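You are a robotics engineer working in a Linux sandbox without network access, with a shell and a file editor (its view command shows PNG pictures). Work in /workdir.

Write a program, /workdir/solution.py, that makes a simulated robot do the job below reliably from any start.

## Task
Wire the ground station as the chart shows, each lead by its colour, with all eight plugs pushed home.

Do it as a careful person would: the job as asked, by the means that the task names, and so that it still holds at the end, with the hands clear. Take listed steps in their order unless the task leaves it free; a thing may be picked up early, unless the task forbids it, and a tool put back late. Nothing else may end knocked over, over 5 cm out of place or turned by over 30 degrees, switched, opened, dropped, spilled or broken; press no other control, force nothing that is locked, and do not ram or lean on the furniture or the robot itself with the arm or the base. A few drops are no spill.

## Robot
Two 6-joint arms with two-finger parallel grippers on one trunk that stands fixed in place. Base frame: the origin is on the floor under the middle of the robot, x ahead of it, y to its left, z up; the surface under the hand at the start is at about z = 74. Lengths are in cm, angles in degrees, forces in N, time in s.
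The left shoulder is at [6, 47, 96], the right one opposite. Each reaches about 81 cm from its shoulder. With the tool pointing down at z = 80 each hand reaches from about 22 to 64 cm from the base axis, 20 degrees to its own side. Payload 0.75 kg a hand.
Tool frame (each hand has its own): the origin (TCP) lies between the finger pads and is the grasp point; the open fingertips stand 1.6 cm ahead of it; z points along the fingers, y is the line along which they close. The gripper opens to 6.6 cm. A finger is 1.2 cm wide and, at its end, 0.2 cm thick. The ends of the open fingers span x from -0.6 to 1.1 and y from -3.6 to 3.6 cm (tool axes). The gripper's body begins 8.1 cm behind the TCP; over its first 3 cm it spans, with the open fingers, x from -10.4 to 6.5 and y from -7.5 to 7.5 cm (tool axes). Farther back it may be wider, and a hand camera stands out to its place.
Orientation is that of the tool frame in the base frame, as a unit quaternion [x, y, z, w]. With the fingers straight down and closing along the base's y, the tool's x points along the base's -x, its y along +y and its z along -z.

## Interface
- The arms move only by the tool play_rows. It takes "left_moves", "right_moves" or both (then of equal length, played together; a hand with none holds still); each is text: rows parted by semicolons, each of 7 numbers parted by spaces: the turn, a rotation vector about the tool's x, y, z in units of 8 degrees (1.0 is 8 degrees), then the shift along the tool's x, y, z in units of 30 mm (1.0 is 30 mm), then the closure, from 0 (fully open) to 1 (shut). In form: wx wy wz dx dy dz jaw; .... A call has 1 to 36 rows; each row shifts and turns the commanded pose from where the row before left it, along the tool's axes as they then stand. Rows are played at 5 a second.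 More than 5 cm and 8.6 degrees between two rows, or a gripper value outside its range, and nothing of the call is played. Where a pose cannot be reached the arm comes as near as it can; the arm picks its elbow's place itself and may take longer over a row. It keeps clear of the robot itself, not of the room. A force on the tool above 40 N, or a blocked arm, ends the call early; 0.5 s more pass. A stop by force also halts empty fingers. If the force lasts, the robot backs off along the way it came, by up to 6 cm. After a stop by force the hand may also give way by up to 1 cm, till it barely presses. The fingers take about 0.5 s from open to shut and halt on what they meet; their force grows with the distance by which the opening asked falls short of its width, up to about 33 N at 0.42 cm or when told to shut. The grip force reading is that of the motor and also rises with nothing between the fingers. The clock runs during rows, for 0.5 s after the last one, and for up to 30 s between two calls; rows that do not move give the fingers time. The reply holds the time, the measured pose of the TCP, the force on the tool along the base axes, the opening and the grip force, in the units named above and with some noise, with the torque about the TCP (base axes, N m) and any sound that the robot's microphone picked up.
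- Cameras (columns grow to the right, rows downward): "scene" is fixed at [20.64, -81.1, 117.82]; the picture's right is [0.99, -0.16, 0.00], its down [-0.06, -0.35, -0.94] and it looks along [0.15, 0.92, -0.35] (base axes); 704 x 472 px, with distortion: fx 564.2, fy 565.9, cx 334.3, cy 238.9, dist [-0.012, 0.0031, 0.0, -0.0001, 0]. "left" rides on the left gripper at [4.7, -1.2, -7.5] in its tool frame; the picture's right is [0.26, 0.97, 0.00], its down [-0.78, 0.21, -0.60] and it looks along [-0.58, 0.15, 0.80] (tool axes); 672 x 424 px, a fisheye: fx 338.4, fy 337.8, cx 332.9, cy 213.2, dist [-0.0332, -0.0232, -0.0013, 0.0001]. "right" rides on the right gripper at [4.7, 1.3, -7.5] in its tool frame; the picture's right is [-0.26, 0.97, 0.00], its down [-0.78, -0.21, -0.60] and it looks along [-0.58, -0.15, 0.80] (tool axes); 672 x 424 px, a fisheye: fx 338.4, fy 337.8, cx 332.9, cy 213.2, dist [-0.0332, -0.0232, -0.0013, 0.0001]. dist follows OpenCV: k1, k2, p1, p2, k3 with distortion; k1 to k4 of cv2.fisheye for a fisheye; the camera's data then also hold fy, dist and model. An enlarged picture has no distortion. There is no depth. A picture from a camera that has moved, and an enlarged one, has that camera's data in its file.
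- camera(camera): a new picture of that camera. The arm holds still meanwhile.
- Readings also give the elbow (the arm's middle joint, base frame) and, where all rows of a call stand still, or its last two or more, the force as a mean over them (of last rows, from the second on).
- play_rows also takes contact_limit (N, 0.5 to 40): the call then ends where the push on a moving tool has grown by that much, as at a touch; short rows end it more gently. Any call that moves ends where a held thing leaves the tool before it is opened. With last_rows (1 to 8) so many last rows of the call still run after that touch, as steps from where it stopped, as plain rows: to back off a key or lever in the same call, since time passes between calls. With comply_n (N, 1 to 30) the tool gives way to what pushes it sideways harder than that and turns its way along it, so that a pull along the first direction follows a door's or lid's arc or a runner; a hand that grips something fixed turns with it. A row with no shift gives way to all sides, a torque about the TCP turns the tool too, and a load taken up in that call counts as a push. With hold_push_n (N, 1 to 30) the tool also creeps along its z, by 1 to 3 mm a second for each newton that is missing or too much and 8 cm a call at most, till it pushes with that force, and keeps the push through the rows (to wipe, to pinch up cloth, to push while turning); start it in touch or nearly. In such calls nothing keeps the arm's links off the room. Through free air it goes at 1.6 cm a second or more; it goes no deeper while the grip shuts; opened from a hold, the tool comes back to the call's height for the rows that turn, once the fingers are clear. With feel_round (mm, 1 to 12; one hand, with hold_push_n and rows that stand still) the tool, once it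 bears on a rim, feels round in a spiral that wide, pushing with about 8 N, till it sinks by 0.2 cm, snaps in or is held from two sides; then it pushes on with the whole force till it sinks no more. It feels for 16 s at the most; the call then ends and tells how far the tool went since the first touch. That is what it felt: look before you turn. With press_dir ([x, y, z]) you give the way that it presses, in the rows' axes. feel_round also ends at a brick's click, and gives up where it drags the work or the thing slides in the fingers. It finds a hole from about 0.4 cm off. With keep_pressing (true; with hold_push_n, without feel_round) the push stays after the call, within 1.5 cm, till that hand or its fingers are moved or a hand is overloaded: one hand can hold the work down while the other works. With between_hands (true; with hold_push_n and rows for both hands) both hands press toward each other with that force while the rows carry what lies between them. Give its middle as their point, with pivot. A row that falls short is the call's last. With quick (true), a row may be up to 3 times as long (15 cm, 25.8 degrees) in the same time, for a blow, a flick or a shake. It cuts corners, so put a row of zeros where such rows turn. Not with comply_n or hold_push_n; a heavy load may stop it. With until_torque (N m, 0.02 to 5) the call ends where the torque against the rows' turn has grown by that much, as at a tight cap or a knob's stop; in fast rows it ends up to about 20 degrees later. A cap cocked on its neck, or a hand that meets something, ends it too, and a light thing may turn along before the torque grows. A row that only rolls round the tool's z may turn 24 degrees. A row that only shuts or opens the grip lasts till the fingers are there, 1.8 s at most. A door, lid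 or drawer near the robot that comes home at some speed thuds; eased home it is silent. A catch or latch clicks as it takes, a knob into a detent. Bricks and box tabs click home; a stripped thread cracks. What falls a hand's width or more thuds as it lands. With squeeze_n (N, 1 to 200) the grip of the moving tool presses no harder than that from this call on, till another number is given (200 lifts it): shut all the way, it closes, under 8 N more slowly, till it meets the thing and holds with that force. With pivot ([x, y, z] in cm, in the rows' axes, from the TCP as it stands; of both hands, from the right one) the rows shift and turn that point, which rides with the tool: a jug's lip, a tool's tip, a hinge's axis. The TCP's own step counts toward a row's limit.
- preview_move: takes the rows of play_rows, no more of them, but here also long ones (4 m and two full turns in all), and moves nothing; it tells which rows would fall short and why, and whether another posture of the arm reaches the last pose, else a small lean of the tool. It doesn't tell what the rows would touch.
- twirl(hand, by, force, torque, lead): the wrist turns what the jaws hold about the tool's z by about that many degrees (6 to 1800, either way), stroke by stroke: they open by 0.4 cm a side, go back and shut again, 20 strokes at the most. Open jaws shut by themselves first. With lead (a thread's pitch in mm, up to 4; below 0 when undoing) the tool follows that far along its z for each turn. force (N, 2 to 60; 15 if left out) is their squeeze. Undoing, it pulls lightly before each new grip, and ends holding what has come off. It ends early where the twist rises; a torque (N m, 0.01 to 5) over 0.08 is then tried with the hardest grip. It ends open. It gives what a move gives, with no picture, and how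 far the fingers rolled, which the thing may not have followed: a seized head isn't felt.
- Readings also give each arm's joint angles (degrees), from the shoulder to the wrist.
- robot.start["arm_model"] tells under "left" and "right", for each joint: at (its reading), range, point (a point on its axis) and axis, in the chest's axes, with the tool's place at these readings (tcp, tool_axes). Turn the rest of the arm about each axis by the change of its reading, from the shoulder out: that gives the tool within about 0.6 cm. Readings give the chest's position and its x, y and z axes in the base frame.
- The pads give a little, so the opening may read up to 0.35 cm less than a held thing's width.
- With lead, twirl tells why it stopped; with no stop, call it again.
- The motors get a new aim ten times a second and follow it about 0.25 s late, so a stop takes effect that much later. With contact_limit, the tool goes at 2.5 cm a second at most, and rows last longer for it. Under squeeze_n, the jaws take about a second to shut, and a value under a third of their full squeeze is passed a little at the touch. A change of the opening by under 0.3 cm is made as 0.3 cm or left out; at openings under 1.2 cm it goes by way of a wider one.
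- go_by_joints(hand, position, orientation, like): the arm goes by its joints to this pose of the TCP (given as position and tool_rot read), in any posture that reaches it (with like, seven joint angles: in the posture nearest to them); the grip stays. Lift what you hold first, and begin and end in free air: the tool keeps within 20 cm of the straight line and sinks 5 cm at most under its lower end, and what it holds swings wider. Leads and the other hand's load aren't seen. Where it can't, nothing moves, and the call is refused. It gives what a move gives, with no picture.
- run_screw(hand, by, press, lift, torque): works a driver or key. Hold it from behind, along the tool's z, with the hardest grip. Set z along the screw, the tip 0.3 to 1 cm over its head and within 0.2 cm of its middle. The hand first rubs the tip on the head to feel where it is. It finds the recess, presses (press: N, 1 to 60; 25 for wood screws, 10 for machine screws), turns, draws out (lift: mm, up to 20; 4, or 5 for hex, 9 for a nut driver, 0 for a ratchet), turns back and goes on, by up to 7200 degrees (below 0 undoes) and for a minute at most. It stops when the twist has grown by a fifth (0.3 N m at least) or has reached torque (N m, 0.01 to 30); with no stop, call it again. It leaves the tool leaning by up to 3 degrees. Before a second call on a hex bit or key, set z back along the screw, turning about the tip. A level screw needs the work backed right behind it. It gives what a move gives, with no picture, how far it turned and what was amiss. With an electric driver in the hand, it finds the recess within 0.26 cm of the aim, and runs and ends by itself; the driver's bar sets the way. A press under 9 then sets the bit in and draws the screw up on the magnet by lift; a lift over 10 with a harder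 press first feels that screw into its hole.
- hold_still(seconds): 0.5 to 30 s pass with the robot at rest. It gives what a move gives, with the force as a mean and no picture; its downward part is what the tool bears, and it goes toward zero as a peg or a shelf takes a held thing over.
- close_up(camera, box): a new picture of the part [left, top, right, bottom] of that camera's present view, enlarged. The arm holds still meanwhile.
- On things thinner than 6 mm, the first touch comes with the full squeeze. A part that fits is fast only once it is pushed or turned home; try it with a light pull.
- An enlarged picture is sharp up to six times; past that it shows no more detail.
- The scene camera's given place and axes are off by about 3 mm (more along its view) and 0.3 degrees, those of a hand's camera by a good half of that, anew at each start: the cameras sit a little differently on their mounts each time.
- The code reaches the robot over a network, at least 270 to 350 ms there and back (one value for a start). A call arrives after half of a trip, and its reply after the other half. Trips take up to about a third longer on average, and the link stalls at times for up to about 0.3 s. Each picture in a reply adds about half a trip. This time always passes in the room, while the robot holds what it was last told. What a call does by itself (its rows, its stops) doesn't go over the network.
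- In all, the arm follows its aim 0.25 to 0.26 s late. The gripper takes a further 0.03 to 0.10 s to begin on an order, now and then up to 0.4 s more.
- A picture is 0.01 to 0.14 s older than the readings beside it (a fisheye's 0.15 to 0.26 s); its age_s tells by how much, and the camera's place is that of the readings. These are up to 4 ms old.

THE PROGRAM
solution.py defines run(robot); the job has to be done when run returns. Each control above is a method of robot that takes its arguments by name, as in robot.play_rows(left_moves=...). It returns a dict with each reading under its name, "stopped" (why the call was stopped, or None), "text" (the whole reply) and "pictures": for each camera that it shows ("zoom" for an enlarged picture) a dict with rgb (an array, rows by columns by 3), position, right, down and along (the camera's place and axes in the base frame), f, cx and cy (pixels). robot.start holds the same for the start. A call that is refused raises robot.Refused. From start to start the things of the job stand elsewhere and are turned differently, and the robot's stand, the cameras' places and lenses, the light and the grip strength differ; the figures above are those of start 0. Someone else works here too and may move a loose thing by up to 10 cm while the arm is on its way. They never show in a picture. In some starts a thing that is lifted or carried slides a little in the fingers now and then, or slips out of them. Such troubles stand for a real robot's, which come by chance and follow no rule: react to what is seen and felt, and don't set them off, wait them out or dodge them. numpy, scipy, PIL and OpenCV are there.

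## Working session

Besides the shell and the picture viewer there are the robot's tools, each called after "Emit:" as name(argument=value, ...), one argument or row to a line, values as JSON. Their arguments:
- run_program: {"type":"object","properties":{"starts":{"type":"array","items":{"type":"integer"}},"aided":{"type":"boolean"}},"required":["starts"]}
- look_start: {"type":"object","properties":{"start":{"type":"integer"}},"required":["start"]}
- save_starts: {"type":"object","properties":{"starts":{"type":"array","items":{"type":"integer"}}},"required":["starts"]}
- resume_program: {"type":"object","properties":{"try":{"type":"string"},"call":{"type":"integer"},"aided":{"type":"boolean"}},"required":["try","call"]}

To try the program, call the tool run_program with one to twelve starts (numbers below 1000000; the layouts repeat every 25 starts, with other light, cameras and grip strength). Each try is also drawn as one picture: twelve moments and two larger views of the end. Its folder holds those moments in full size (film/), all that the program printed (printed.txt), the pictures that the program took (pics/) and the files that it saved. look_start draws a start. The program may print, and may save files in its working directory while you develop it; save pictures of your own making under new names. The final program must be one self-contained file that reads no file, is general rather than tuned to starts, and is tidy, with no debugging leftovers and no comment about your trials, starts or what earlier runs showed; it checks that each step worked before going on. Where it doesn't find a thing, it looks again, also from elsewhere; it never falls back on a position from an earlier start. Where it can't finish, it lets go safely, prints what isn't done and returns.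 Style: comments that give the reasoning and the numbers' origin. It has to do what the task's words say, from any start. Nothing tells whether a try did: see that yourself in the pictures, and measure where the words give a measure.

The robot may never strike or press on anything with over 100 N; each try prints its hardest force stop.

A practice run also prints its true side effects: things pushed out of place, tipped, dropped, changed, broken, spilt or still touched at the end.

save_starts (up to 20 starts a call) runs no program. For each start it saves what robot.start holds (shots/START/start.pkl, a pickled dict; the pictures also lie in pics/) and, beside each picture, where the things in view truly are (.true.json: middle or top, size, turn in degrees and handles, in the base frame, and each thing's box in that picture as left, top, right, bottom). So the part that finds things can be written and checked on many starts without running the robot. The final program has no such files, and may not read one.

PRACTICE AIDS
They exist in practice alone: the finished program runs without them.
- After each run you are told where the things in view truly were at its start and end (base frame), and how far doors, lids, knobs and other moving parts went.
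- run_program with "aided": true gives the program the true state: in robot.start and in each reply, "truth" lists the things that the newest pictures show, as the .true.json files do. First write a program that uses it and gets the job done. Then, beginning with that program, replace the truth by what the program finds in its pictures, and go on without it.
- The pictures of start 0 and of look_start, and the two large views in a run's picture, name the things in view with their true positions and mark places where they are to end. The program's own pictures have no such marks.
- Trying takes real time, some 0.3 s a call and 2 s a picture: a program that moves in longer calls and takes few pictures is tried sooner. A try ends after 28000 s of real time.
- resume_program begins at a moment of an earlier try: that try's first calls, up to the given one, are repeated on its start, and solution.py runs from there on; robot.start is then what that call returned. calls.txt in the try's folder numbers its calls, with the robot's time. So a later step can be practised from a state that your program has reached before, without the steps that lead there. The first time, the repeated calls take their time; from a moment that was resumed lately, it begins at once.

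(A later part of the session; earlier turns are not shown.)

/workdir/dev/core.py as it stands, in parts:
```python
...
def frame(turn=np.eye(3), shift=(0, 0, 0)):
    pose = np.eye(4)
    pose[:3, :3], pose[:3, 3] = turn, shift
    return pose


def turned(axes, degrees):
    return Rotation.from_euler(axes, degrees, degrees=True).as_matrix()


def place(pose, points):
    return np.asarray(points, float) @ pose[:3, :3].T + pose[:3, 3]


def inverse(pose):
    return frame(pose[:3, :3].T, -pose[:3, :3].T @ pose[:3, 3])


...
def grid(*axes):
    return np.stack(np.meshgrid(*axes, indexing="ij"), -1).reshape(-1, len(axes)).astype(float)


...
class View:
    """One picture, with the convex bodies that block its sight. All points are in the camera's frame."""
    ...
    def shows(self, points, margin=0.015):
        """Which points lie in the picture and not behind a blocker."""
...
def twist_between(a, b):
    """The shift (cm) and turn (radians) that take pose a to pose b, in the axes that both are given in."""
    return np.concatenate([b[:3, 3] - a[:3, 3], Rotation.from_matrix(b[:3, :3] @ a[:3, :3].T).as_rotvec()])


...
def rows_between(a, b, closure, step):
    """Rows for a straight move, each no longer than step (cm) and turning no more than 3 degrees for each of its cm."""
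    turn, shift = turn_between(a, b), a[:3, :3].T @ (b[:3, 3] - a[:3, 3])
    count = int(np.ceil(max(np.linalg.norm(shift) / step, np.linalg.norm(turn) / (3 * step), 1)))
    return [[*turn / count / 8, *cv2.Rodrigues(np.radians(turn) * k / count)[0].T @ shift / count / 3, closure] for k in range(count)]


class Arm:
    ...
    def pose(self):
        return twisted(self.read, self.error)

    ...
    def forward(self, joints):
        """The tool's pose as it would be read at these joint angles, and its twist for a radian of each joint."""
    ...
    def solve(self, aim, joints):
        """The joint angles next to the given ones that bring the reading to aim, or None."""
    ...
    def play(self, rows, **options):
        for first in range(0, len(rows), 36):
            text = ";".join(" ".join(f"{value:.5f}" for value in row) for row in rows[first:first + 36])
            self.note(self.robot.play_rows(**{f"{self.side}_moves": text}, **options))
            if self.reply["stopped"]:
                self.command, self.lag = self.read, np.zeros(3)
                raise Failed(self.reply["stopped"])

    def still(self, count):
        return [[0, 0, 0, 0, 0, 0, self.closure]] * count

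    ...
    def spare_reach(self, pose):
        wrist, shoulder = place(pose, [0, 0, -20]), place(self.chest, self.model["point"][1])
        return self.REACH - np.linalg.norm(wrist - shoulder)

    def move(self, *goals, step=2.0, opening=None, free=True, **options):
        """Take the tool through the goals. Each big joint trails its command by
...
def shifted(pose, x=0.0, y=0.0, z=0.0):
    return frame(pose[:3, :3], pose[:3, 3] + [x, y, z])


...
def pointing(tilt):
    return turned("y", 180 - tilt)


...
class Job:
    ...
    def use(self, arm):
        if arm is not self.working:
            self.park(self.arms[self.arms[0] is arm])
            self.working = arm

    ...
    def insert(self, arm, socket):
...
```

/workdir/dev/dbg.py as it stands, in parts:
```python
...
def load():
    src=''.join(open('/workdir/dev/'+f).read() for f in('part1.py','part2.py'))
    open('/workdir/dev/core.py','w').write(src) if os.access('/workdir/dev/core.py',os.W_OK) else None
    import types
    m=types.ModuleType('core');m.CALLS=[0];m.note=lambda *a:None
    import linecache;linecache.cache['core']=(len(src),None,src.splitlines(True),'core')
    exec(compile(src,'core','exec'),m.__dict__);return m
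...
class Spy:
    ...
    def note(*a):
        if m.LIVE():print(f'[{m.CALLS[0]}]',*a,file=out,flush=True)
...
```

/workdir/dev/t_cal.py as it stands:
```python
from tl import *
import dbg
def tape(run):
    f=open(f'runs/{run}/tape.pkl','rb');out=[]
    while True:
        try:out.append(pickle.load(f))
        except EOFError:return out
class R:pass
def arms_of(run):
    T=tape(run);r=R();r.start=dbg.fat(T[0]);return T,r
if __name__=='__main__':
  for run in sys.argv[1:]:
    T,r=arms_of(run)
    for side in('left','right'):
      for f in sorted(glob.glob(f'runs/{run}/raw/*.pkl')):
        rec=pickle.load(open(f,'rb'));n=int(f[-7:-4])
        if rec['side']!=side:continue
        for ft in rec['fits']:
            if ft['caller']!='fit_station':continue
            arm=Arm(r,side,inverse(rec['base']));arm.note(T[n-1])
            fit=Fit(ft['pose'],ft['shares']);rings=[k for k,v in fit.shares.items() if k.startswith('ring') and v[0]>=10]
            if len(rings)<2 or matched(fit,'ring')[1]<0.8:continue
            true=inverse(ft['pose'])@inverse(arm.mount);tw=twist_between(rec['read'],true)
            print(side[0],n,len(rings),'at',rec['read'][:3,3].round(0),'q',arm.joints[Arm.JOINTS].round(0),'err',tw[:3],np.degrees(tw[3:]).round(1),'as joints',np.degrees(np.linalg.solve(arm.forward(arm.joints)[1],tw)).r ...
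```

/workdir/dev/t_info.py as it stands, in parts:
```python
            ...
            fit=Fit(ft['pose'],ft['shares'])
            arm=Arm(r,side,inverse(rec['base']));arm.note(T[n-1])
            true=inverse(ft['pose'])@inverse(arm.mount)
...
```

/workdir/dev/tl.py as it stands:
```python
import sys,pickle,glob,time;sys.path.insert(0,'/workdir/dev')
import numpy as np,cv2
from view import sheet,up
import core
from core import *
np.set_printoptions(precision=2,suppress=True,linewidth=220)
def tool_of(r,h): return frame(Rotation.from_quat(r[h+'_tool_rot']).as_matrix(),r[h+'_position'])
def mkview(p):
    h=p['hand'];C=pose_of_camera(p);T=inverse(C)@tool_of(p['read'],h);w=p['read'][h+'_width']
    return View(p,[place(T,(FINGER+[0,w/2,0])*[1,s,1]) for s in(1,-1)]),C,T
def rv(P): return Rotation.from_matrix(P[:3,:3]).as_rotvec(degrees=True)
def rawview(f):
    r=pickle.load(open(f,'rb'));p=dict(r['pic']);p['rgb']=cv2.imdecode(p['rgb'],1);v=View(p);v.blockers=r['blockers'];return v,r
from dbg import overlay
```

```bash
cd /workdir && sed -i "s/arm.note(T\[n-1\])/arm.note(next(t for t in T[n-1::-1] if side+'_tool_rot' in t))/" dev/t_info.py dev/t_cal.py && python dev/t_info.py 013_start0 013_start9 012_start0 && python dev/t_kal.py | cut -c1-170 | awk 'NR==1 || !/zoom/'
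```

```text
[1.533, 0.59, 0.998, 0.164, 0.135, 0.25, 0.021, 0.043, 4.491, 0.009] 1685.739435448798
start0 r 3 whole [-13. -15.  22.] chi 2.5 step [-0.27 -1.2  -0.42  0.07  1.55  0.64] sd [0.58 0.5  0.38] err [0.1 1.6 0.6]
start0 r 47 whole [-13. -14.  22.] chi 2.4 step [-0.01 -0.16  0.03  0.25 -0.03  0.1 ] sd [0.46 0.36 0.31] err [0.2 1.5 0.7]
start0 r 87 whole [-13. -13.  22.] chi 2.3 step [ 0.01 -0.05  0.01  0.15 -0.    0.07] sd [0.41 0.3  0.27] err [0.4 1.5 0.8]
start0 r 89 whole [-14. -14.   9.] chi 6.3 step [ 0.53 -0.37 -0.03 -0.57 -0.57 -0.97] sd [0.15 0.31 0.21] err [-1.1  0.4 -0.9]
start0 r 99 whole [ -5. -20.   6.] chi 4.4 step [ 0.16 -0.06  0.03 -0.12 -0.13 -0.16] sd [0.12 0.25 0.15] err [-1.   0.3 -1. ]
start0 r 126 whole [-13. -13.  22.] chi 3.4 step [-0.01  0.   -0.01 -0.05  0.03 -0.07] sd [0.15 0.22 0.13] err [0.4 1.6 0.8]
start0 r 132 whole [ -6. -13.   8.] chi 0.2 step [-0.01 -0.01 -0.01  0.   -0.   -0.  ] sd [0.12 0.21 0.13] err [-0.9  0.5 -0.8]
start0 r 142 whole [ -6. -16.   5.] chi 1.9 step [-0.02  0.   -0.01 -0.02  0.04  0.03] sd [0.09 0.19 0.11] err [-0.9  0.5 -0.8]
start0 r 162 whole [ -6. -16.   6.] chi 0.7 step [ 0.   -0.01 -0.   -0.02  0.02 -0.01] sd [0.08 0.18 0.11] err [-0.9  0.5 -0.8]
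start0 r 191 whole [-13. -13.  22.] chi 0.8 step [ 0.01 -0.01  0.01 -0.    0.02  0.01] sd [0.09 0.17 0.1 ] err [0.4 1.7 0.9]
start0 r 197 whole [-9. -6.  8.] chi 1.4 step [-0.03  0.03  0.01  0.03 -0.01 -0.02] sd [0.08 0.17 0.1 ] err [-1.   0.5 -0.8]
start0 r 207 whole [-6.  6.  6.] chi 4.5 step [-0.07  0.03  0.02  0.09 -0.07 -0.01] sd [0.06 0.16 0.07] err [-0.8  1.  -0.2]
start0 r 233 whole [-14. -13.  23.] chi 0.8 step [ 0.01 -0.    0.01  0.01 -0.02 -0.  ] sd [0.08 0.15 0.08] err [0.4 1.6 0.9]
start0 r 249 whole [-5. -8.  5.] chi 46.4 step [ 0.03 -0.06  0.05  0.06  0.17  0.01] sd [0.07 0.15 0.08] err [-0.9  0.5 -0.9]
start0 r 285 whole [-6. -8.  5.] chi 59.9 step [ 0.03 -0.05  0.07  0.05  0.19  0.04] sd [0.06 0.15 0.09] err [-1.   0.3 -1.1]
start0 r 316 whole [-6. -8.  5.] chi 39.2 step [ 0.02 -0.03  0.06  0.01  0.11  0.06] sd [0.06 0.15 0.08] err [-1.   0.4 -1. ]
start0 r 349 whole [-14. -13.  22.] chi 9.0 step [-0.03  0.03 -0.    0.05  0.02 -0.01] sd [0.07 0.13 0.06] err [0.3 2.  0.7]
start0 r 359 whole [-13. -14.  22.] chi 3.6 step [ 0.01  0.    0.   -0.01 -0.07 -0.02] sd [0.07 0.13 0.06] err [0.6 2.  0.9]
start0 r 365 whole [-12. -10.   8.] chi 5.0 step [-0.06  0.02  0.   -0.02 -0.09  0.03] sd [0.07 0.15 0.07] err [0.1 1.4 0.5]
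start0 r 438 whole [-13. -14.  21.] chi 7.0 step [ 0.03  0.01  0.01  0.01 -0.07  0.  ] sd [0.07 0.13 0.06] err [0.6 2.  0.9]
start0 r 448 whole [-13. -14.  22.] chi 1.9 step [-0.02  0.   -0.01 -0.01  0.01 -0.01] sd [0.07 0.12 0.06] err [0.5 2.  0.9]
start0 r 454 whole [-11.  -6.   8.] chi 1.5 step [-0.01  0.01 -0.01 -0.03  0.    0.02] sd [0.06 0.13 0.07] err [-0.7  1.  -0.1]
start0 r 464 whole [-6. -8.  6.] chi 3.0 step [ 0.    0.02  0.   -0.02 -0.04  0.  ] sd [0.06 0.13 0.08] err [-1.1  0.1 -1.2]
[-0.62 -0.21 -0.61  1.44  2.35 -1.59  0.24 -0.57 -0.13  0.72 -0.45  0.37 -0.23 -0.17  0.11 -0.09  0.04 -0.01 -0.1  -0.23  0.22 -0.01 -0.01 -0.02 -0.    0.01 -0.  ]
start0 l 6 whole [-13.  15.  22.] chi 10.5 step [-0.13 -0.6  -0.22  2.98 -2.82  2.52] sd [0.27 0.52 0.2 ] err [ 3.  -2.8  2.5]
start0 l 8 whole [-13.   8.   8.] chi 6.0 step [-0.16 -0.37  0.09 -0.83 -0.52 -0.1 ] sd [0.13 0.39 0.22] err [ 0.9 -3.7  1.7]
start0 l 18 whole [-5. 18.  6.] chi 2.7 step [ 0.02 -0.08 -0.03 -0.03 -0.31  0.03] sd [0.12 0.3  0.15] err [ 1.3 -2.8  1.1]
start0 l 44 whole [-13.  16.  21.] chi 2.2 step [-0.04  0.02 -0.03  0.03 -0.05  0.02] sd [0.1  0.27 0.1 ] err [ 3.2 -3.1  2.3]
start0 l 50 whole [-10.   4.   8.] chi 8.2 step [ 0.17 -0.06  0.11 -0.05 -0.31  0.1 ] sd [0.08 0.24 0.1 ] err [ 1.  -2.8  1.4]
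start0 l 60 whole [-4. 10.  6.] chi 377.5 step [ 0.16 -0.   -0.1  -0.64  0.24 -0.41] sd [0.07 0.22 0.09] err [ 0.6 -3.   1.2]
start0 l 84 whole [-13.  15.  22.] chi 4.8 step [-0.05  0.01  0.03 -0.01 -0.04 -0.01] sd [0.08 0.2  0.07] err [ 2.7 -3.2  2.2]
start0 l 129 whole [-13.  16.  22.] chi 8.7 step [ 0.   -0.01  0.02  0.01 -0.11  0.05] sd [0.08 0.19 0.07] err [ 2.9 -3.   2.1]
start0 l 194 whole [-12.  16.  21.] chi 7.0 step [ 0.   -0.01  0.01  0.   -0.05  0.04] sd [0.08 0.19 0.07] err [ 3.  -3.1  2.1]
start0 l 236 whole [-11.  15.  21.] chi 9.4 step [ 0.01 -0.02  0.01 -0.01 -0.05  0.03] sd [0.07 0.18 0.07] err [ 3.  -3.1  2.2]
start0 l 352 whole [-11.  16.  21.] chi 5.7 step [ 0.01 -0.01  0.01 -0.01 -0.    0.02] sd [0.07 0.17 0.07] err [ 3.  -3.1  2.2]
start0 l 362 whole [-11.  16.  21.] chi 5.0 step [-0.   -0.01  0.01 -0.    0.03  0.02] sd [0.07 0.17 0.06] err [ 3.  -3.1  2.2]
start0 l 441 whole [-11.  16.  21.] chi 12.8 step [ 0.   -0.01  0.01  0.01 -0.05  0.04] sd [0.07 0.16 0.06] err [ 3.  -3.1  2.3]
start0 l 451 whole [-11.  16.  21.] chi 353.5 step [-0.19  0.06  0.2  -0.43 -0.14 -0.17] sd [0.07 0.16 0.06] err [ 2.6 -3.2  2.1]
start0 l 492 whole [-11.  16.  21.] chi 4.3 step [ 0.   -0.01  0.01  0.01 -0.02  0.02] sd [0.07 0.16 0.06] err [ 2.7 -3.3  2.1]
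start0 l 494 whole [-7. 22.  8.] chi 11.1 step [-0.05  0.05 -0.01  0.04  0.06 -0.01] sd [0.08 0.16 0.08] err [ 0.9 -2.7  0.7]
start0 l 504 whole [-4. 23.  6.] chi 5.1 step [-0.02  0.02  0.01  0.05  0.04 -0.02] sd [0.08 0.16 0.08] err [ 1.1 -2.4  0.6]
start0 l 532 whole [-13.  16.  22.] chi 5.7 step [-0.03  0.01 -0.02  0.02 -0.05  0.02] sd [0.07 0.15 0.07] err [ 2.7 -3.2  2.1]
[ 1.16 -0.9   0.7  -3.03  0.68  3.78  0.56 -0.68  0.04 -0.11 -1.26 -0.13  0.35  0.05  0.33 -0.19 -0.14 -0.04 -0.4   0.71  0.27 -0.01  0.01 -0.01  0.01  0.01  0.01]
start9 r 3 whole [-13. -15.  22.] chi 4.8 step [-1.08  0.26 -0.18  2.54 -0.8  -2.46] sd [0.4  0.5  0.28] err [ 2.5 -0.8 -2.5]
start9 r 9 whole [-12. -20.   8.] chi 0.8 step [-0.04 -0.02  0.11 -0.21  0.13 -0.12] sd [0.21 0.43 0.25] err [ 2.4 -0.8 -3.2]
start9 r 19 whole [ -5. -22.   6.] chi 1.8 step [-0.02 -0.11 -0.06 -0.09 -0.17  0.04] sd [0.11 0.32 0.16] err [ 2.3 -1.3 -3.2]
start9 r 48 whole [-12. -15.  21.] chi 2.2 step [-0.06  0.01 -0.06 -0.06 -0.1  -0.04] sd [0.22 0.26 0.15] err [ 2.4 -0.9 -2.5]
start9 r 54 whole [-11. -12.   9.] chi 0.8 step [-0.   -0.02  0.   -0.02 -0.   -0.  ] sd [0.13 0.25 0.13] err [ 2.5 -0.7 -3.1]
start9 r 64 whole [ -4. -17.   5.] chi 1.0 step [ 0.   -0.02 -0.02 -0.02  0.02 -0.05] sd [0.09 0.22 0.11] err [ 2.2 -1.3 -3.2]
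start9 r 95 whole [-13. -15.  22.] chi 2.8 step [-0.02 -0.02 -0.02 -0.02 -0.02 -0.02] sd [0.11 0.2  0.11] err [ 2.4 -0.9 -2.5]
start9 r 141 whole [-12. -15.  22.] chi 1.3 step [-0.    0.   -0.   -0.   -0.02 -0.03] sd [0.1  0.19 0.1 ] err [ 2.4 -0.9 -2.6]
start9 r 182 whole [-11. -15.  22.] chi 3.6 step [-0.01  0.01 -0.    0.03 -0.02  0.04] sd [0.1  0.18 0.09] err [ 2.4 -0.9 -2.5]
start9 r 215 whole [-11. -14.  22.] chi 1.1 step [-0.01 -0.   -0.01 -0.01 -0.01 -0.01] sd [0.1  0.18 0.09] err [ 2.4 -0.9 -2.5]
start9 r 221 whole [-12. -13.   7.] chi 4.7 step [-0.12 -0.   -0.01  0.2   0.15  0.13] sd [0.09 0.18 0.11] err [ 1.2 -0.7 -3.8]
start9 r 231 whole [ -9. -10.   8.] chi 2.6 step [-0.05 -0.03 -0.02 -0.01  0.08 -0.03] sd [0.08 0.18 0.1 ] err [ 1.4  0.4 -3.4]
start9 r 248 whole [ -4. -14.   6.] chi 6.7 step [-0.04 -0.    0.01  0.16 -0.02  0.09] sd [0.05 0.17 0.08] err [ 1.6  0.2 -3.3]
[-0.57 -0.46 -0.19  1.96 -0.76  1.03 -0.9  -0.22 -0.05  0.26 -0.87 -0.28 -0.13  0.13  0.05 -0.1   0.01  0.   -0.09 -0.26  0.08 -0.01  0.01  0.    0.04  0.    0.  ]
start9 l 6 whole [-15.  17.  21.] chi 4.4 step [-1.13 -0.   -0.55  0.64 -1.69  1.46] sd [0.66 0.66 0.57] err [ 0.6 -1.7  1.5]
start9 l 51 whole [-14.  17.  22.] chi 0.7 step [-0.14  0.03  0.03 -0.1  -0.23 -0.12] sd [0.54 0.48 0.43] err [ 0.6 -1.9  1.4]
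start9 l 98 whole [-13.  18.  22.] chi 2.7 step [-0.09  0.01 -0.02  0.01 -0.12 -0.01] sd [0.46 0.4  0.36] err [ 0.6 -2.   1.4]
start9 l 100 whole [-13.  16.   9.] chi 4.5 step [ 0.28  0.23 -0.22  0.34  0.12  0.64] sd [0.25 0.34 0.39] err [ 0.2 -1.9  1.4]
start9 l 110 whole [-4. 21.  6.] chi 3.3 step [-0.1  -0.03 -0.04 -0.14 -0.21 -0.28] sd [0.12 0.26 0.18] err [ 0.  -2.1  1.2]
start9 l 138 whole [-14.  17.  22.] chi 1.9 step [-0.03 -0.03 -0.   -0.   -0.    0.02] sd [0.14 0.23 0.18] err [ 0.4 -2.1  1.1]
start9 l 144 whole [-12.  13.   8.] chi 2.8 step [ 0.06 -0.02  0.04 -0.05 -0.02  0.01] sd [0.11 0.24 0.15] err [-0.1 -2.2  1. ]
start9 l 154 whole [-4. 16.  6.] chi 1.6 step [ 0.03 -0.02  0.    0.02 -0.03  0.02] sd [0.1  0.21 0.13] err [-0.1 -2.1  1. ]
start9 l 179 whole [-14.  17.  22.] chi 1.6 step [-0.   -0.02 -0.02  0.02 -0.05  0.02] sd [0.11 0.19 0.15] err [ 0.4 -2.2  1.2]
[ 0.14 -0.72  0.96  0.05 -0.28  1.24 -0.14  0.1   0.01  0.17 -2.28  0.05  0.1   0.04  0.11  0.   -0.11 -0.01 -0.17  0.04  0.05  0.   -0.    0.   -0.   -0.01 -0.  ]
start0 l 3 whole [-13.  16.  22.] chi 11.2 step [-0.23 -0.54 -0.26  2.97 -3.08  2.44] sd [0.3  0.51 0.21] err [ 3.  -3.1  2.4]
start0 l 99 whole [-13.   7.   7.] chi 6.8 step [-0.21 -0.44  0.13 -0.78 -0.58 -0.02] sd [0.16 0.41 0.24] err [ 1.  -4.1  1.7]
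start0 l 108 whole [-5. 18.  6.] chi 5.9 step [ 0.12 -0.08 -0.02 -0.12 -0.22  0.22] sd [0.12 0.31 0.14] err [ 1.4 -2.9  1.2]
start0 l 126 whole [-2. 18.  6.] chi 1.7 step [-0.   -0.    0.    0.05 -0.21  0.02] sd [0.11 0.23 0.12] err [ 1.5 -3.1  1.3]
start0 l 131 whole [-2. 18.  5.] chi 7.9 step [-0.03 -0.02  0.03 -0.   -0.11 -0.02] sd [0.1  0.2  0.11] err [ 1.5 -3.2  1.3]
start0 l 141 whole [-13.   9.  22.] chi 6.9 step [ 0.1  -0.04  0.01 -0.09 -0.   -0.08] sd [0.11 0.19 0.1 ] err [ 2.9 -3.8  2.9]
start0 l 143 whole [-9.  4.  9.] chi 1.2 step [ 0.05 -0.05  0.03 -0.01 -0.06  0.  ] sd [0.08 0.18 0.09] err [ 1.  -3.1  1.5]
start0 l 152 whole [-5. 10.  6.] chi 2.4 step [ 0.01  0.01  0.01  0.04 -0.04  0.04] sd [0.07 0.16 0.08] err [ 1.2 -3.6  1.6]
start0 l 170 whole [-2. 10.  6.] chi 1.1 step [ 0.01 -0.01  0.01 -0.01 -0.04 -0.  ] sd [0.06 0.14 0.06] err [ 1.4 -3.6  1.8]
start0 l 181 whole [-11.   5.  20.] chi 17.6 step [ 0.04 -0.02  0.04 -0.04 -0.06  0.19] sd [0.07 0.14 0.06] err [ 2.3 -3.9  3.8]
[ 1.13  0.39 -0.31 -3.14  0.71  3.92  0.39 -0.82 -0.27  0.29 -1.57  0.07  0.16  0.19  0.07 -0.16 -0.1  -0.04  0.19 -0.04  0.09  0.01  0.    0.02 -0.03 -0.03  0.06]
start0 r 6 whole [-13. -14.  22.] chi 2.5 step [-0.21 -1.2  -0.36  0.14  1.48  0.56] sd [0.57 0.48 0.39] err [0.1 1.5 0.6]
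start0 r 8 whole [-14. -15.   9.] chi 5.9 step [ 0.64 -0.49 -0.02 -0.5  -0.58 -1.12] sd [0.18 0.41 0.28] err [-1.1  0.5 -1.1]
start0 r 17 whole [-6. -8.  6.] chi 1.2 step [-0.01 -0.   -0.05 -0.09 -0.2  -0.01] sd [0.1  0.31 0.15] err [-0.9  0.5 -0.8]
start0 r 35 whole [-2. -8.  6.] chi 6.3 step [-0.02  0.04  0.02  0.06 -0.24  0.09] sd [0.07 0.2  0.07] err [-0.7  0.4 -0.6]
start0 r 40 whole [-2. -8.  6.] chi 4.1 step [-0.03  0.01 -0.   -0.03 -0.06  0.01] sd [0.05 0.17 0.06] err [-0.7  0.4 -0.5]
start0 r 50 whole [-13. -15.  23.] chi 1.6 step [-0.02 -0.02 -0.01  0.02  0.06  0.02] sd [0.12 0.18 0.1 ] err [0.6 1.2 0.9]
start0 r 61 whole [ -5. -21.   6.] chi 2.5 step [ 0.05 -0.01  0.03 -0.05  0.   -0.02] sd [0.07 0.16 0.08] err [-0.9 -0.2 -1.1]
start0 r 79 whole [ -3. -20.   6.] chi 3.6 step [-0.04  0.02  0.01 -0.01 -0.03  0.03] sd [0.07 0.15 0.07] err [-0.7  0.2 -0.8]
start0 r 84 whole [ -2. -20.   6.] chi 1.8 step [-0.02  0.01 -0.01 -0.   -0.01  0.01] sd [0.06 0.14 0.07] err [-0.6  0.3 -0.7]
start0 r 96 whole [-13. -22.  23.] chi 1.6 step [ 0.03  0.    0.01 -0.   -0.   -0.  ] sd [0.08 0.15 0.08] err [0.9 1.2 0.8]
[-0.61 -0.49  0.    1.61  2.18 -1.38  0.6  -0.52 -0.13  0.6  -1.24  0.54 -0.07 -0.08  0.   -0.01 -0.02 -0.01 -0.12 -0.08 -0.04  0.01  0.    0.    0.   -0.01 -0.  ]
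```

```bash
cd /workdir && cat > dev/t_cover.py <<'E'
from t_cal import *
s=pickle.load(open('shots/0/start.pkl','rb'));r=R();r.start=s
P=grid(np.arange(-20,-2,1.),np.arange(-34,33,1.));foot=grid([-3.3,2],[-1.2,1.2],[0.7])
def cover(arm,pose,opening):
    cam=pose@arm.mount;to=inverse(cam)
    v=View(s['pictures'][arm.side],[place(to@pose,(FINGER+[0,opening/2,0])*[1,k,1]) for k in(1,-1)])
    pts=np.concatenate([P,0*P[:,:1]],1)[:,None]+foot
    return v.shows(place(to,pts)).all(1)&(np.linalg.norm(pts[:,0]-cam[:3,3],axis=1)<46)
res=[]
for op in(0,6.6):
  for z in(22,26,30):
    for tilt in(0,10,20):
      for x in(-8,-11,-14,-17,-20):
       for yy in(13,16,19):
        out=[]
        for fx,c in((50.5,-5),(46,0),(56,0),(56,-15),(50.5,-15)):
            ok=0
            for side in('left','right'):
                arm=Arm(r,side,frame(shift=[fx,c,74]));pose=frame(pointing(tilt),[x,yy*arm.sign,z])
                while arm.spare_reach(pose)<1:pose=shifted(pose,-0.6,0.8*arm.sign)
                ok=ok|cover(arm,pose,op)
            out.append(ok.mean())
        res.append((np.mean(out),op,z,tilt,x,yy,np.round(out,2)))
for x in sorted(res,key=lambda a:-a[0])[:8]:print(x)
for z in(22,26):
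  for op in (0,6.6):print(max([x for x in res if x[2]==z and x[1]==op],key=lambda a:a[0]))
print([x for x in res if x[1:6]==(6.6,22,0,-14,16)])
E
time python dev/t_cover.py; python - <<'E'
import sys;sys.path.insert(0,'/workdir/dev')
from t_cal import *
T=tape('013_start0')
for n in range(143,159):
    t=T[n]
    if 'right_position' in t:print(n,t['call'][0],t['right_position'],np.array(t['right_joint angles'])[Arm.JOINTS],t['right_ft_force'])
E
```

```text
(np.float64(0.8514096185737976), 6.6, 30, 0, -20, 16, array([0.85, 0.85, 0.85, 0.84, 0.86]))
(np.float64(0.8391376451077944), 6.6, 30, 0, -20, 13, array([0.84, 0.84, 0.84, 0.84, 0.85]))
(np.float64(0.8378109452736318), 6.6, 30, 0, -17, 13, array([0.81, 0.81, 0.81, 0.87, 0.88]))
(np.float64(0.8286898839137644), 6.6, 30, 0, -20, 19, array([0.83, 0.83, 0.83, 0.82, 0.83]))
(np.float64(0.8285240464344941), 6.6, 30, 0, -17, 16, array([0.81, 0.81, 0.81, 0.85, 0.84]))
(np.float64(0.823714759535655), 6.6, 30, 10, -20, 13, array([0.8 , 0.8 , 0.8 , 0.87, 0.85]))
(np.float64(0.8124378109452735), 6.6, 26, 0, -20, 19, array([0.81, 0.81, 0.81, 0.81, 0.81]))
(np.float64(0.7908789386401327), 6.6, 30, 0, -14, 13, array([0.75, 0.75, 0.75, 0.87, 0.84]))
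(np.float64(0.7777777777777777), 0, 22, 10, -20, 13, array([0.78, 0.78, 0.78, 0.77, 0.78]))
(np.float64(0.746268656716418), 6.6, 22, 10, -20, 19, array([0.75, 0.75, 0.75, 0.75, 0.75]))
(np.float64(0.764676616915423), 0, 26, 10, -20, 13, array([0.77, 0.77, 0.77, 0.76, 0.76]))
(np.float64(0.8124378109452735), 6.6, 26, 0, -20, 19, array([0.81, 0.81, 0.81, 0.81, 0.81]))
[(np.float64(0.6628524046434494), 6.6, 22, 0, -14, 16, array([0.65, 0.65, 0.65, 0.71, 0.66]))]
143 play_rows [45.44, -21.48, 79.78] [ 38.6  28.  108.3 -31.1  27.   63.8] [-5.3, -3.1, 1.7]
144 play_rows [45.96, -21.36, 79.96] [ 38.4  28.3 107.5 -31.4  27.   63.5] [-6.1, -4.5, 1.9]
145 play_rows [46.19, -21.44, 79.87] [ 38.   28.6 107.  -30.3  27.1  62.7] [-8.0, -4.2, 1.5]
147 play_rows [46.58, -21.41, 79.71] [ 37.9  29.4 105.9 -30.4  27.7  62.5] [-6.2, -3.5, 1.6]
148 play_rows [46.77, -21.45, 79.97] [ 37.7  29.1 105.7 -30.1  28.1  61.3] [-1.1, 0.8, -4.7]
149 play_rows [46.93, -21.39, 79.93] [ 37.6  29.4 105.4 -30.4  27.8  61.4] [-5.6, -3.9, 3.2]
151 play_rows [47.05, -21.31, 79.94] [ 37.6  29.4 105.4 -30.7  27.4  62.4] [-3.1, -1.8, 3.3]
152 play_rows [47.07, -21.61, 79.78] [ 37.2  29.7 105.1 -29.5  28.1  61.1] [-6.2, -4.6, 1.7]
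153 play_rows [47.35, -21.48, 79.76] [ 37.2  30.1 104.3 -29.3  28.5  60.4] [-7.4, -4.6, 1.7]
154 play_rows [47.34, -21.48, 79.69] [ 37.2  30.1 104.6 -29.7  27.9  60.5] [6.3, 6.3, -3.9]
155 play_rows [47.5, -21.64, 79.72] [ 36.8  30.  104.7 -29.4  27.4  60.5] [4.6, 4.3, -4.6]
156 play_rows [47.47, -21.73, 79.73] [ 36.7  30.  104.7 -29.3  27.7  60.3] [-1.4, 1.1, -3.5]
157 play_rows [47.47, -21.74, 79.74] [ 36.7  29.9 104.7 -29.2  27.7  60. ] [-5.4, 0.0, -4.0]
158 play_rows [47.48, -21.78, 79.77] [ 36.8  29.9 104.7 -29.6  27.9  60.4] [-5.8, 2.9, -1.5]
real	0m16.894s
user	0m13.711s
sys	0m3.370s
```

```bash
cd /workdir && cat > solution.py <<'E'
import sys; sys.path.insert(0,'/workdir/dev')
import dbg,pickle,numpy as np
def entry(m,robot):
    job=m.Job(robot);rng=np.random.default_rng(0);log=[]
    for arm,y in ((job.arms[0],-17),(job.arms[1],9.5)):
        job.use(arm)
        P=m.frame(m.pointing(25),[-4,y,6.0])
        arm.move(m.shifted(P,-3,0,5),opening=0);arm.move(m.shifted(P,-2));arm.move(P,step=0.3)
        C=arm.command
        def go(c,step,still=1):
            arm.play(m.rows_between(arm.command,c,1,step)+arm.still(still));arm.command=c
        def show(*a):
            tw=m.twist_between(C,arm.read);m.note(*a,np.round(tw[:3],2),np.round(np.degrees(np.linalg.solve(arm.forward(arm.joints)[1],tw)),2),np.round(arm.force,1))
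        for step in(0.1,0.25,0.6):
            for k in range(4):
                go(m.shifted(C,-2),0.7);go(C,step);show(arm.side,step)
            arm.play(arm.still(8));show('later')
        go(m.shifted(C,-2),0.7)
        for x in np.arange(-1.8,0.1,0.2):
            go(m.shifted(C,x),0.3);tw=m.twist_between(arm.command,arm.read);m.note('creep',np.round(tw[:3],2),np.round(np.degrees(np.linalg.solve(arm.forward(arm.joints)[1],tw)),2),np.round(arm.force,1))
        arm.move(m.shifted(P,-5,0,12))
def run(robot): dbg.run(robot,entry)
E
```

```text
(no output)
```

Emit:
run_program(
  starts=[0],
)

```text
start 0: the program ran to its end; ended at 189 s after 86 calls; force stops 0; side effects: none; picture: runs/014_start0/film.png
truly, at the start (base frame, cm): power lead middle [30.9, -4.9, 74.3]; power plug middle [40.1, 2.8, 74.7], turned -68.0 degrees; power plug middle [42.8, -3.8, 74.7], turned -68.0 degrees; power lead middle [34.1, 20.7, 74.3]; power plug middle [45.6, 24.3, 74.7], turned -90.0 degrees; power plug middle [45.5, 17.1, 74.7], turned -90.0 degrees; video lead middle [34.8, -17.4, 74.3]; video plug middle [45.4, -11.1, 74.7], turned -76.0 degrees; video plug middle [47.1, -18.1, 74.7], turned -76.0 degrees; video lead middle [27.2, -22.3, 74.4]; video plug middle [39.5, -22.4, 74.7], turned -107.0 degrees; video plug middle [37.4, -29.3, 74.7], turned -107.0 degrees; propeller carton middle [42.0, 36.0, 74.9], turned -6.0 degrees; wiring chart middle [72.3, 5.7, 87.3], turned -84.0 degrees
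truly, at the end (base frame, cm): power lead middle [30.9, -4.9, 74.3]; power plug middle [40.1, 2.8, 74.7], turned -68.0 degrees; power plug middle [42.8, -3.8, 74.7], turned -68.0 degrees; power lead middle [34.1, 20.7, 74.3]; power plug middle [45.6, 24.3, 74.7], turned -90.0 degrees; power plug middle [45.5, 17.1, 74.7], turned -90.0 degrees; video lead middle [34.8, -17.4, 74.3]; video plug middle [45.4, -11.1, 74.7], turned -76.0 degrees; video plug middle [47.1, -18.1, 74.7], turned -76.0 degrees; video lead middle [27.2, -22.3, 74.4]; video plug middle [39.5, -22.4, 74.7], turned -107.0 degrees; video plug middle [37.4, -29.3, 74.7], turned -107.0 degrees; wiring chart middle [72.3, 5.7, 87.3], turned -84.0 degrees; propeller carton middle [42.0, 36.0, 74.9], turned -6.0 degrees; motor arm middle [45.0, -72.5, 76.0], turned 90.0 degrees
truly, parts that move: brown pizza-style box right front ear turns from 90 (shut) to 0 (open) degrees: -0 at the start, -0 to -0 on the way, -0 at the end; brown pizza-style box right side turns from 90 (shut) to 0 (open) degrees: 0 at the start, 0 to 0 on the way, 0 at the end; brown pizza-style box wall top turns from 90 (shut) to 0 (open) degrees: -0 at the start, -0 to -0 on the way, -0 at the end; brown pizza-style box right back ear turns from 90 (shut) to 0 (open) degrees: 0 at the start, 0 to 0 on the way, 0 at the end
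```

```bash
cd /workdir && cat runs/014_start0/log.txt
```

```text
[6] right 0.1 [-0.25  0.17  0.45] [ 0.4  -0.79  0.33  0.18  0.38  0.13] [-6.7 -3.6  1.8]
[8] right 0.1 [-0.23  0.17  0.41] [ 0.38 -0.71  0.3   0.15  0.34  0.16] [-6.  -5.   2.4]
[10] right 0.1 [-0.32  0.09  0.51] [ 0.37 -1.01  0.58  0.16  0.34  0.13] [-7.2 -5.1  2.2]
[12] right 0.1 [-0.35  0.09  0.58] [ 0.4  -1.13  0.63  0.23  0.42  0.07] [-6.1 -3.9  1.9]
[13] later [-0.3   0.09  0.59] [ 0.35 -1.09  0.53  0.31  0.45 -0.06] [-6.6 -3.   2.1]
[15] right 0.25 [-0.26  0.01  0.51] [ 0.23 -1.01  0.58  0.21  0.29 -0.04] [-7.3 -3.7  1.5]
[17] right 0.25 [-0.2  -0.03  0.54] [ 0.13 -1.02  0.52  0.33  0.31 -0.25] [-7.4 -3.6  1.9]
[19] right 0.25 [-0.1   0.03  0.44] [ 0.11 -0.73  0.24  0.32  0.29 -0.26] [-7.2 -3.8  2. ]
[21] right 0.25 [-0.13 -0.05  0.5 ] [-0.01 -0.94  0.49  0.46  0.1  -0.57] [-6.6 -3.5  1.3]
[22] later [-0.05 -0.05  0.53] [-0.08 -0.9   0.32  0.61  0.17 -0.8 ] [-6.6 -2.9  1.2]
[24] right 0.6 [-0.06 -0.17  0.49] [-0.15 -0.91  0.46  0.39  0.17 -0.56] [-6.1 -4.6  2.4]
[26] right 0.6 [-0.06 -0.19  0.49] [-0.18 -0.93  0.49  0.39  0.15 -0.57] [-7.2 -3.9  2.3]
[28] right 0.6 [-0.11 -0.24  0.44] [-0.19 -0.95  0.67  0.22  0.01 -0.4 ] [-7.9 -3.4  2.5]
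[30] right 0.6 [-0.1  -0.22  0.47] [-0.18 -0.97  0.62  0.29  0.07 -0.46] [-6.9 -4.3  2.2]
[31] later [-0.06 -0.21  0.48] [-0.25 -0.96  0.58  0.46 -0.03 -0.65] [-5.9 -2.8  1.5]
[33] creep [ 0.02 -0.55 -0.21] [-0.65  0.04  0.34  0.41 -0.06 -0.8 ] [ 2.2  1.1 -3.7]
[34] creep [-0.21 -0.53 -0.21] [-0.42 -0.17  0.75  0.1  -0.13 -0.26] [-1.6 -1.8 -2.7]
[35] creep [-0.16 -0.35  0.03] [-0.3  -0.46  0.77 -0.   -0.31 -0.17] [-4.1 -2.  -1.3]
[36] creep [-0.14 -0.25  0.21] [-0.17 -0.64  0.65  0.03 -0.1  -0.27] [-4.8 -2.5  0.3]
[37] creep [-0.16 -0.33  0.28] [-0.25 -0.82  0.81  0.09 -0.11 -0.4 ] [-5.9 -3.3  1.1]
[38] creep [-0.1  -0.28  0.47] [-0.25 -1.02  0.7   0.29  0.02 -0.51] [-6.4 -3.7  2.1]
[39] creep [-0.16 -0.29  0.53] [-0.25 -1.2   0.88  0.39 -0.09 -0.58] [-7.1 -3.7  0.9]
[40] creep [-0.2  -0.19  0.52] [-0.1  -1.15  0.82  0.34 -0.02 -0.41] [-5.6 -3.8  1.7]
[41] creep [-0.16 -0.24  0.51] [-0.15 -1.1   0.76  0.27  0.08 -0.42] [-7.3 -3.9  1.7]
[42] creep [-0.13 -0.23  0.5 ] [-0.16 -1.05  0.69  0.3   0.08 -0.45] [-6.2 -3.3  3.1]
[49] left 0.1 [-0.25 -0.15  0.52] [ 0.45 -0.68  0.42 -0.61  0.23  0.49] [-8.5 10.5  1.9]
[51] left 0.1 [-0.25 -0.04  0.53] [ 0.38 -0.87  0.78 -0.65  0.05  0.52] [-8.3 10.   2. ]
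[53] left 0.1 [-0.27  0.01  0.62] [ 0.37 -1.07  0.98 -0.65  0.04  0.5 ] [-8.3 11.1  2.1]
[55] left 0.1 [-0.29  0.01  0.69] [ 0.39 -1.16  1.01 -0.63  0.1   0.49] [-8.2  9.4  2.6]
[56] later [-0.26  0.01  0.7 ] [ 0.34 -1.2   1.07 -0.58 -0.04  0.44] [-7.4  8.6  1. ]
[58] left 0.25 [-0.24  0.05  0.67] [ 0.32 -1.15  1.03 -0.63  0.05  0.43] [-8.6 10.2  2.5]
[60] left 0.25 [-0.16  0.09  0.56] [ 0.22 -1.01  0.99 -0.65 -0.08  0.39] [-8.2 10.3  2.5]
[62] left 0.25 [-0.17  0.1   0.62] [ 0.23 -1.1   1.04 -0.63 -0.04  0.37] [-9.  10.9  3. ]
[64] left 0.25 [-0.03  0.13  0.53] [ 0.09 -0.89  0.82 -0.6  -0.09  0.22] [-8.6 10.1  2.4]
[65] later [0.01 0.12 0.54] [ 0.04 -0.88  0.78 -0.54 -0.16  0.27] [-7.5  9.7  1.9]
[67] left 0.6 [-0.14  0.15  0.65] [ 0.17 -1.17  1.12 -0.62 -0.07  0.32] [-8.6 10.9  2.1]
[69] left 0.6 [-0.08  0.24  0.56] [ 0.06 -1.15  1.26 -0.67 -0.24  0.43] [-9.2 11.   2.1]
[71] left 0.6 [-0.1   0.19  0.57] [ 0.11 -1.11  1.17 -0.65 -0.2   0.32] [-8.5 10.3  2.4]
[73] left 0.6 [-0.12  0.24  0.65] [ 0.1  -1.28  1.34 -0.66 -0.17  0.43] [-8.7 10.2  2.6]
[74] later [-0.08  0.23  0.66] [ 0.05 -1.29  1.33 -0.59 -0.29  0.36] [-7.3  9.3  1.4]
[76] creep [ 0.18  0.71 -0.61] [-0.43  0.25  0.82 -0.64 -0.25  0.  ] [ 4.5 -5.4 -4.3]
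[77] creep [-0.04  0.72 -0.56] [-0.26 -0.12  1.45 -0.72 -0.49  0.43] [-2.2  2.4 -2.5]
[78] creep [-0.1   0.51 -0.26] [-0.06 -0.27  1.13 -0.7  -0.15  0.45] [-3.9  4.5 -1. ]
[79] creep [-0.18  0.31  0.03] [ 0.09 -0.58  1.17 -0.59 -0.25  0.26] [-5.4  7.  -1.1]
[80] creep [-0.22  0.26  0.18] [ 0.16 -0.78  1.27 -0.66 -0.25  0.48] [-5.6  8.3 -0.4]
[81] creep [-0.19  0.27  0.36] [ 0.1  -1.01  1.34 -0.54 -0.24  0.32] [-8.2  8.4  0.8]
[82] creep [-0.14  0.23  0.58] [ 0.1  -1.28  1.48 -0.65 -0.42  0.39] [-8.  10.1  0.6]
[83] creep [-0.18  0.29  0.66] [ 0.09 -1.51  1.77 -0.67 -0.47  0.41] [-8.5 10.   2.4]
[84] creep [-0.1   0.22  0.73] [ 0.07 -1.38  1.35 -0.56 -0.24  0.22] [-6.7  8.7  1.4]
[85] creep [-0.16  0.27  0.69] [ 0.08 -1.5   1.68 -0.63 -0.42  0.36] [-8.2 11.6  0.5]
```

```bash
cd /workdir && cat > /tmp/a.py <<'E'
import sys;sys.path.insert(0,'/workdir/dev')
from t_cal import *
s=pickle.load(open('shots/0/start.pkl','rb'));r=R();r.start=s
xs=np.arange(22,-12,-2.);ys=np.arange(30,-31,-1.5)
P=grid(xs,ys);foot=grid([-3.3,2],[-1.2,1.2],[0.7])
rows=[]
for z,tilt,op,yaw in((25,0,6.6,0),(25,0,0,0),(25,0,6.6,15),(25,10,6.6,15)):
    arm=Arm(r,'left',frame(shift=[50,0,74]));pose=frame(turned('z',yaw)@pointing(tilt),[0,0,z]);cam=pose@arm.mount;to=inverse(cam)
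    v=View(s['pictures'][arm.side],[place(to@pose,(FINGER+[0,op/2,0])*[1,k,1]) for k in(1,-1)])
    pts=np.concatenate([P,0*P[:,:1]],1)[:,None]+foot
    rows.append(v.shows(place(to,pts)).all(1).reshape(len(xs),-1))
for i,x in enumerate(xs):print('%4d'%x,' | '.join(''.join('#' if b else '.' for b in m[i]) for m in rows))
E
python /tmp/a.py
```

```text
  22 ..........################............... | ......................................... | ...####################.................. | .....#################............#######
  20 ..........################............... | .......................................## | .....##################................## | ......################..........#########
  18 ...........##############................ | ....................................##### | ......#################..............#### | ........##############........###########
  16 ............#############................ | .................................######## | .......################...........####### | .........#############......############.
  14 ............#############................ | ..............................########### | .........##############.........######### | .........##############...#############..
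  12 ............#############................ | ####........................############# | ..........#############.......########### | ........##############################...
  10 ............#############...........##### | #########................################ | ...........############.....############. | .........#######################.........
   8 ###.........#############.......######### | #############.........################### | ...........############.###############.. | .........###################.............
   6 ######################################### | #################.#.##################### | ..........#######################........ | ########################.................
   4 ######################################### | ######################################### | ...........##################............ | ######################...................
   2 ########################################. | ########################################. | ..........###############................ | ###################......................
   0 #########################................ | #########################................ | ######################................... | #################........................
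  -2 ###################...................... | ###################...................... | ####################..................... | ################.........................
  -4 ###############.......................... | ###############.......................... | ##################....................... | ##############...........................
  -6 #############............................ | #############............................ | ################......................... | #############............................
  -8 ##########............................... | ##########............................... | ###############.......................... | ###########..............................
 -10 ########................................. | ########................................. | #############............................ | ##########...............................
```

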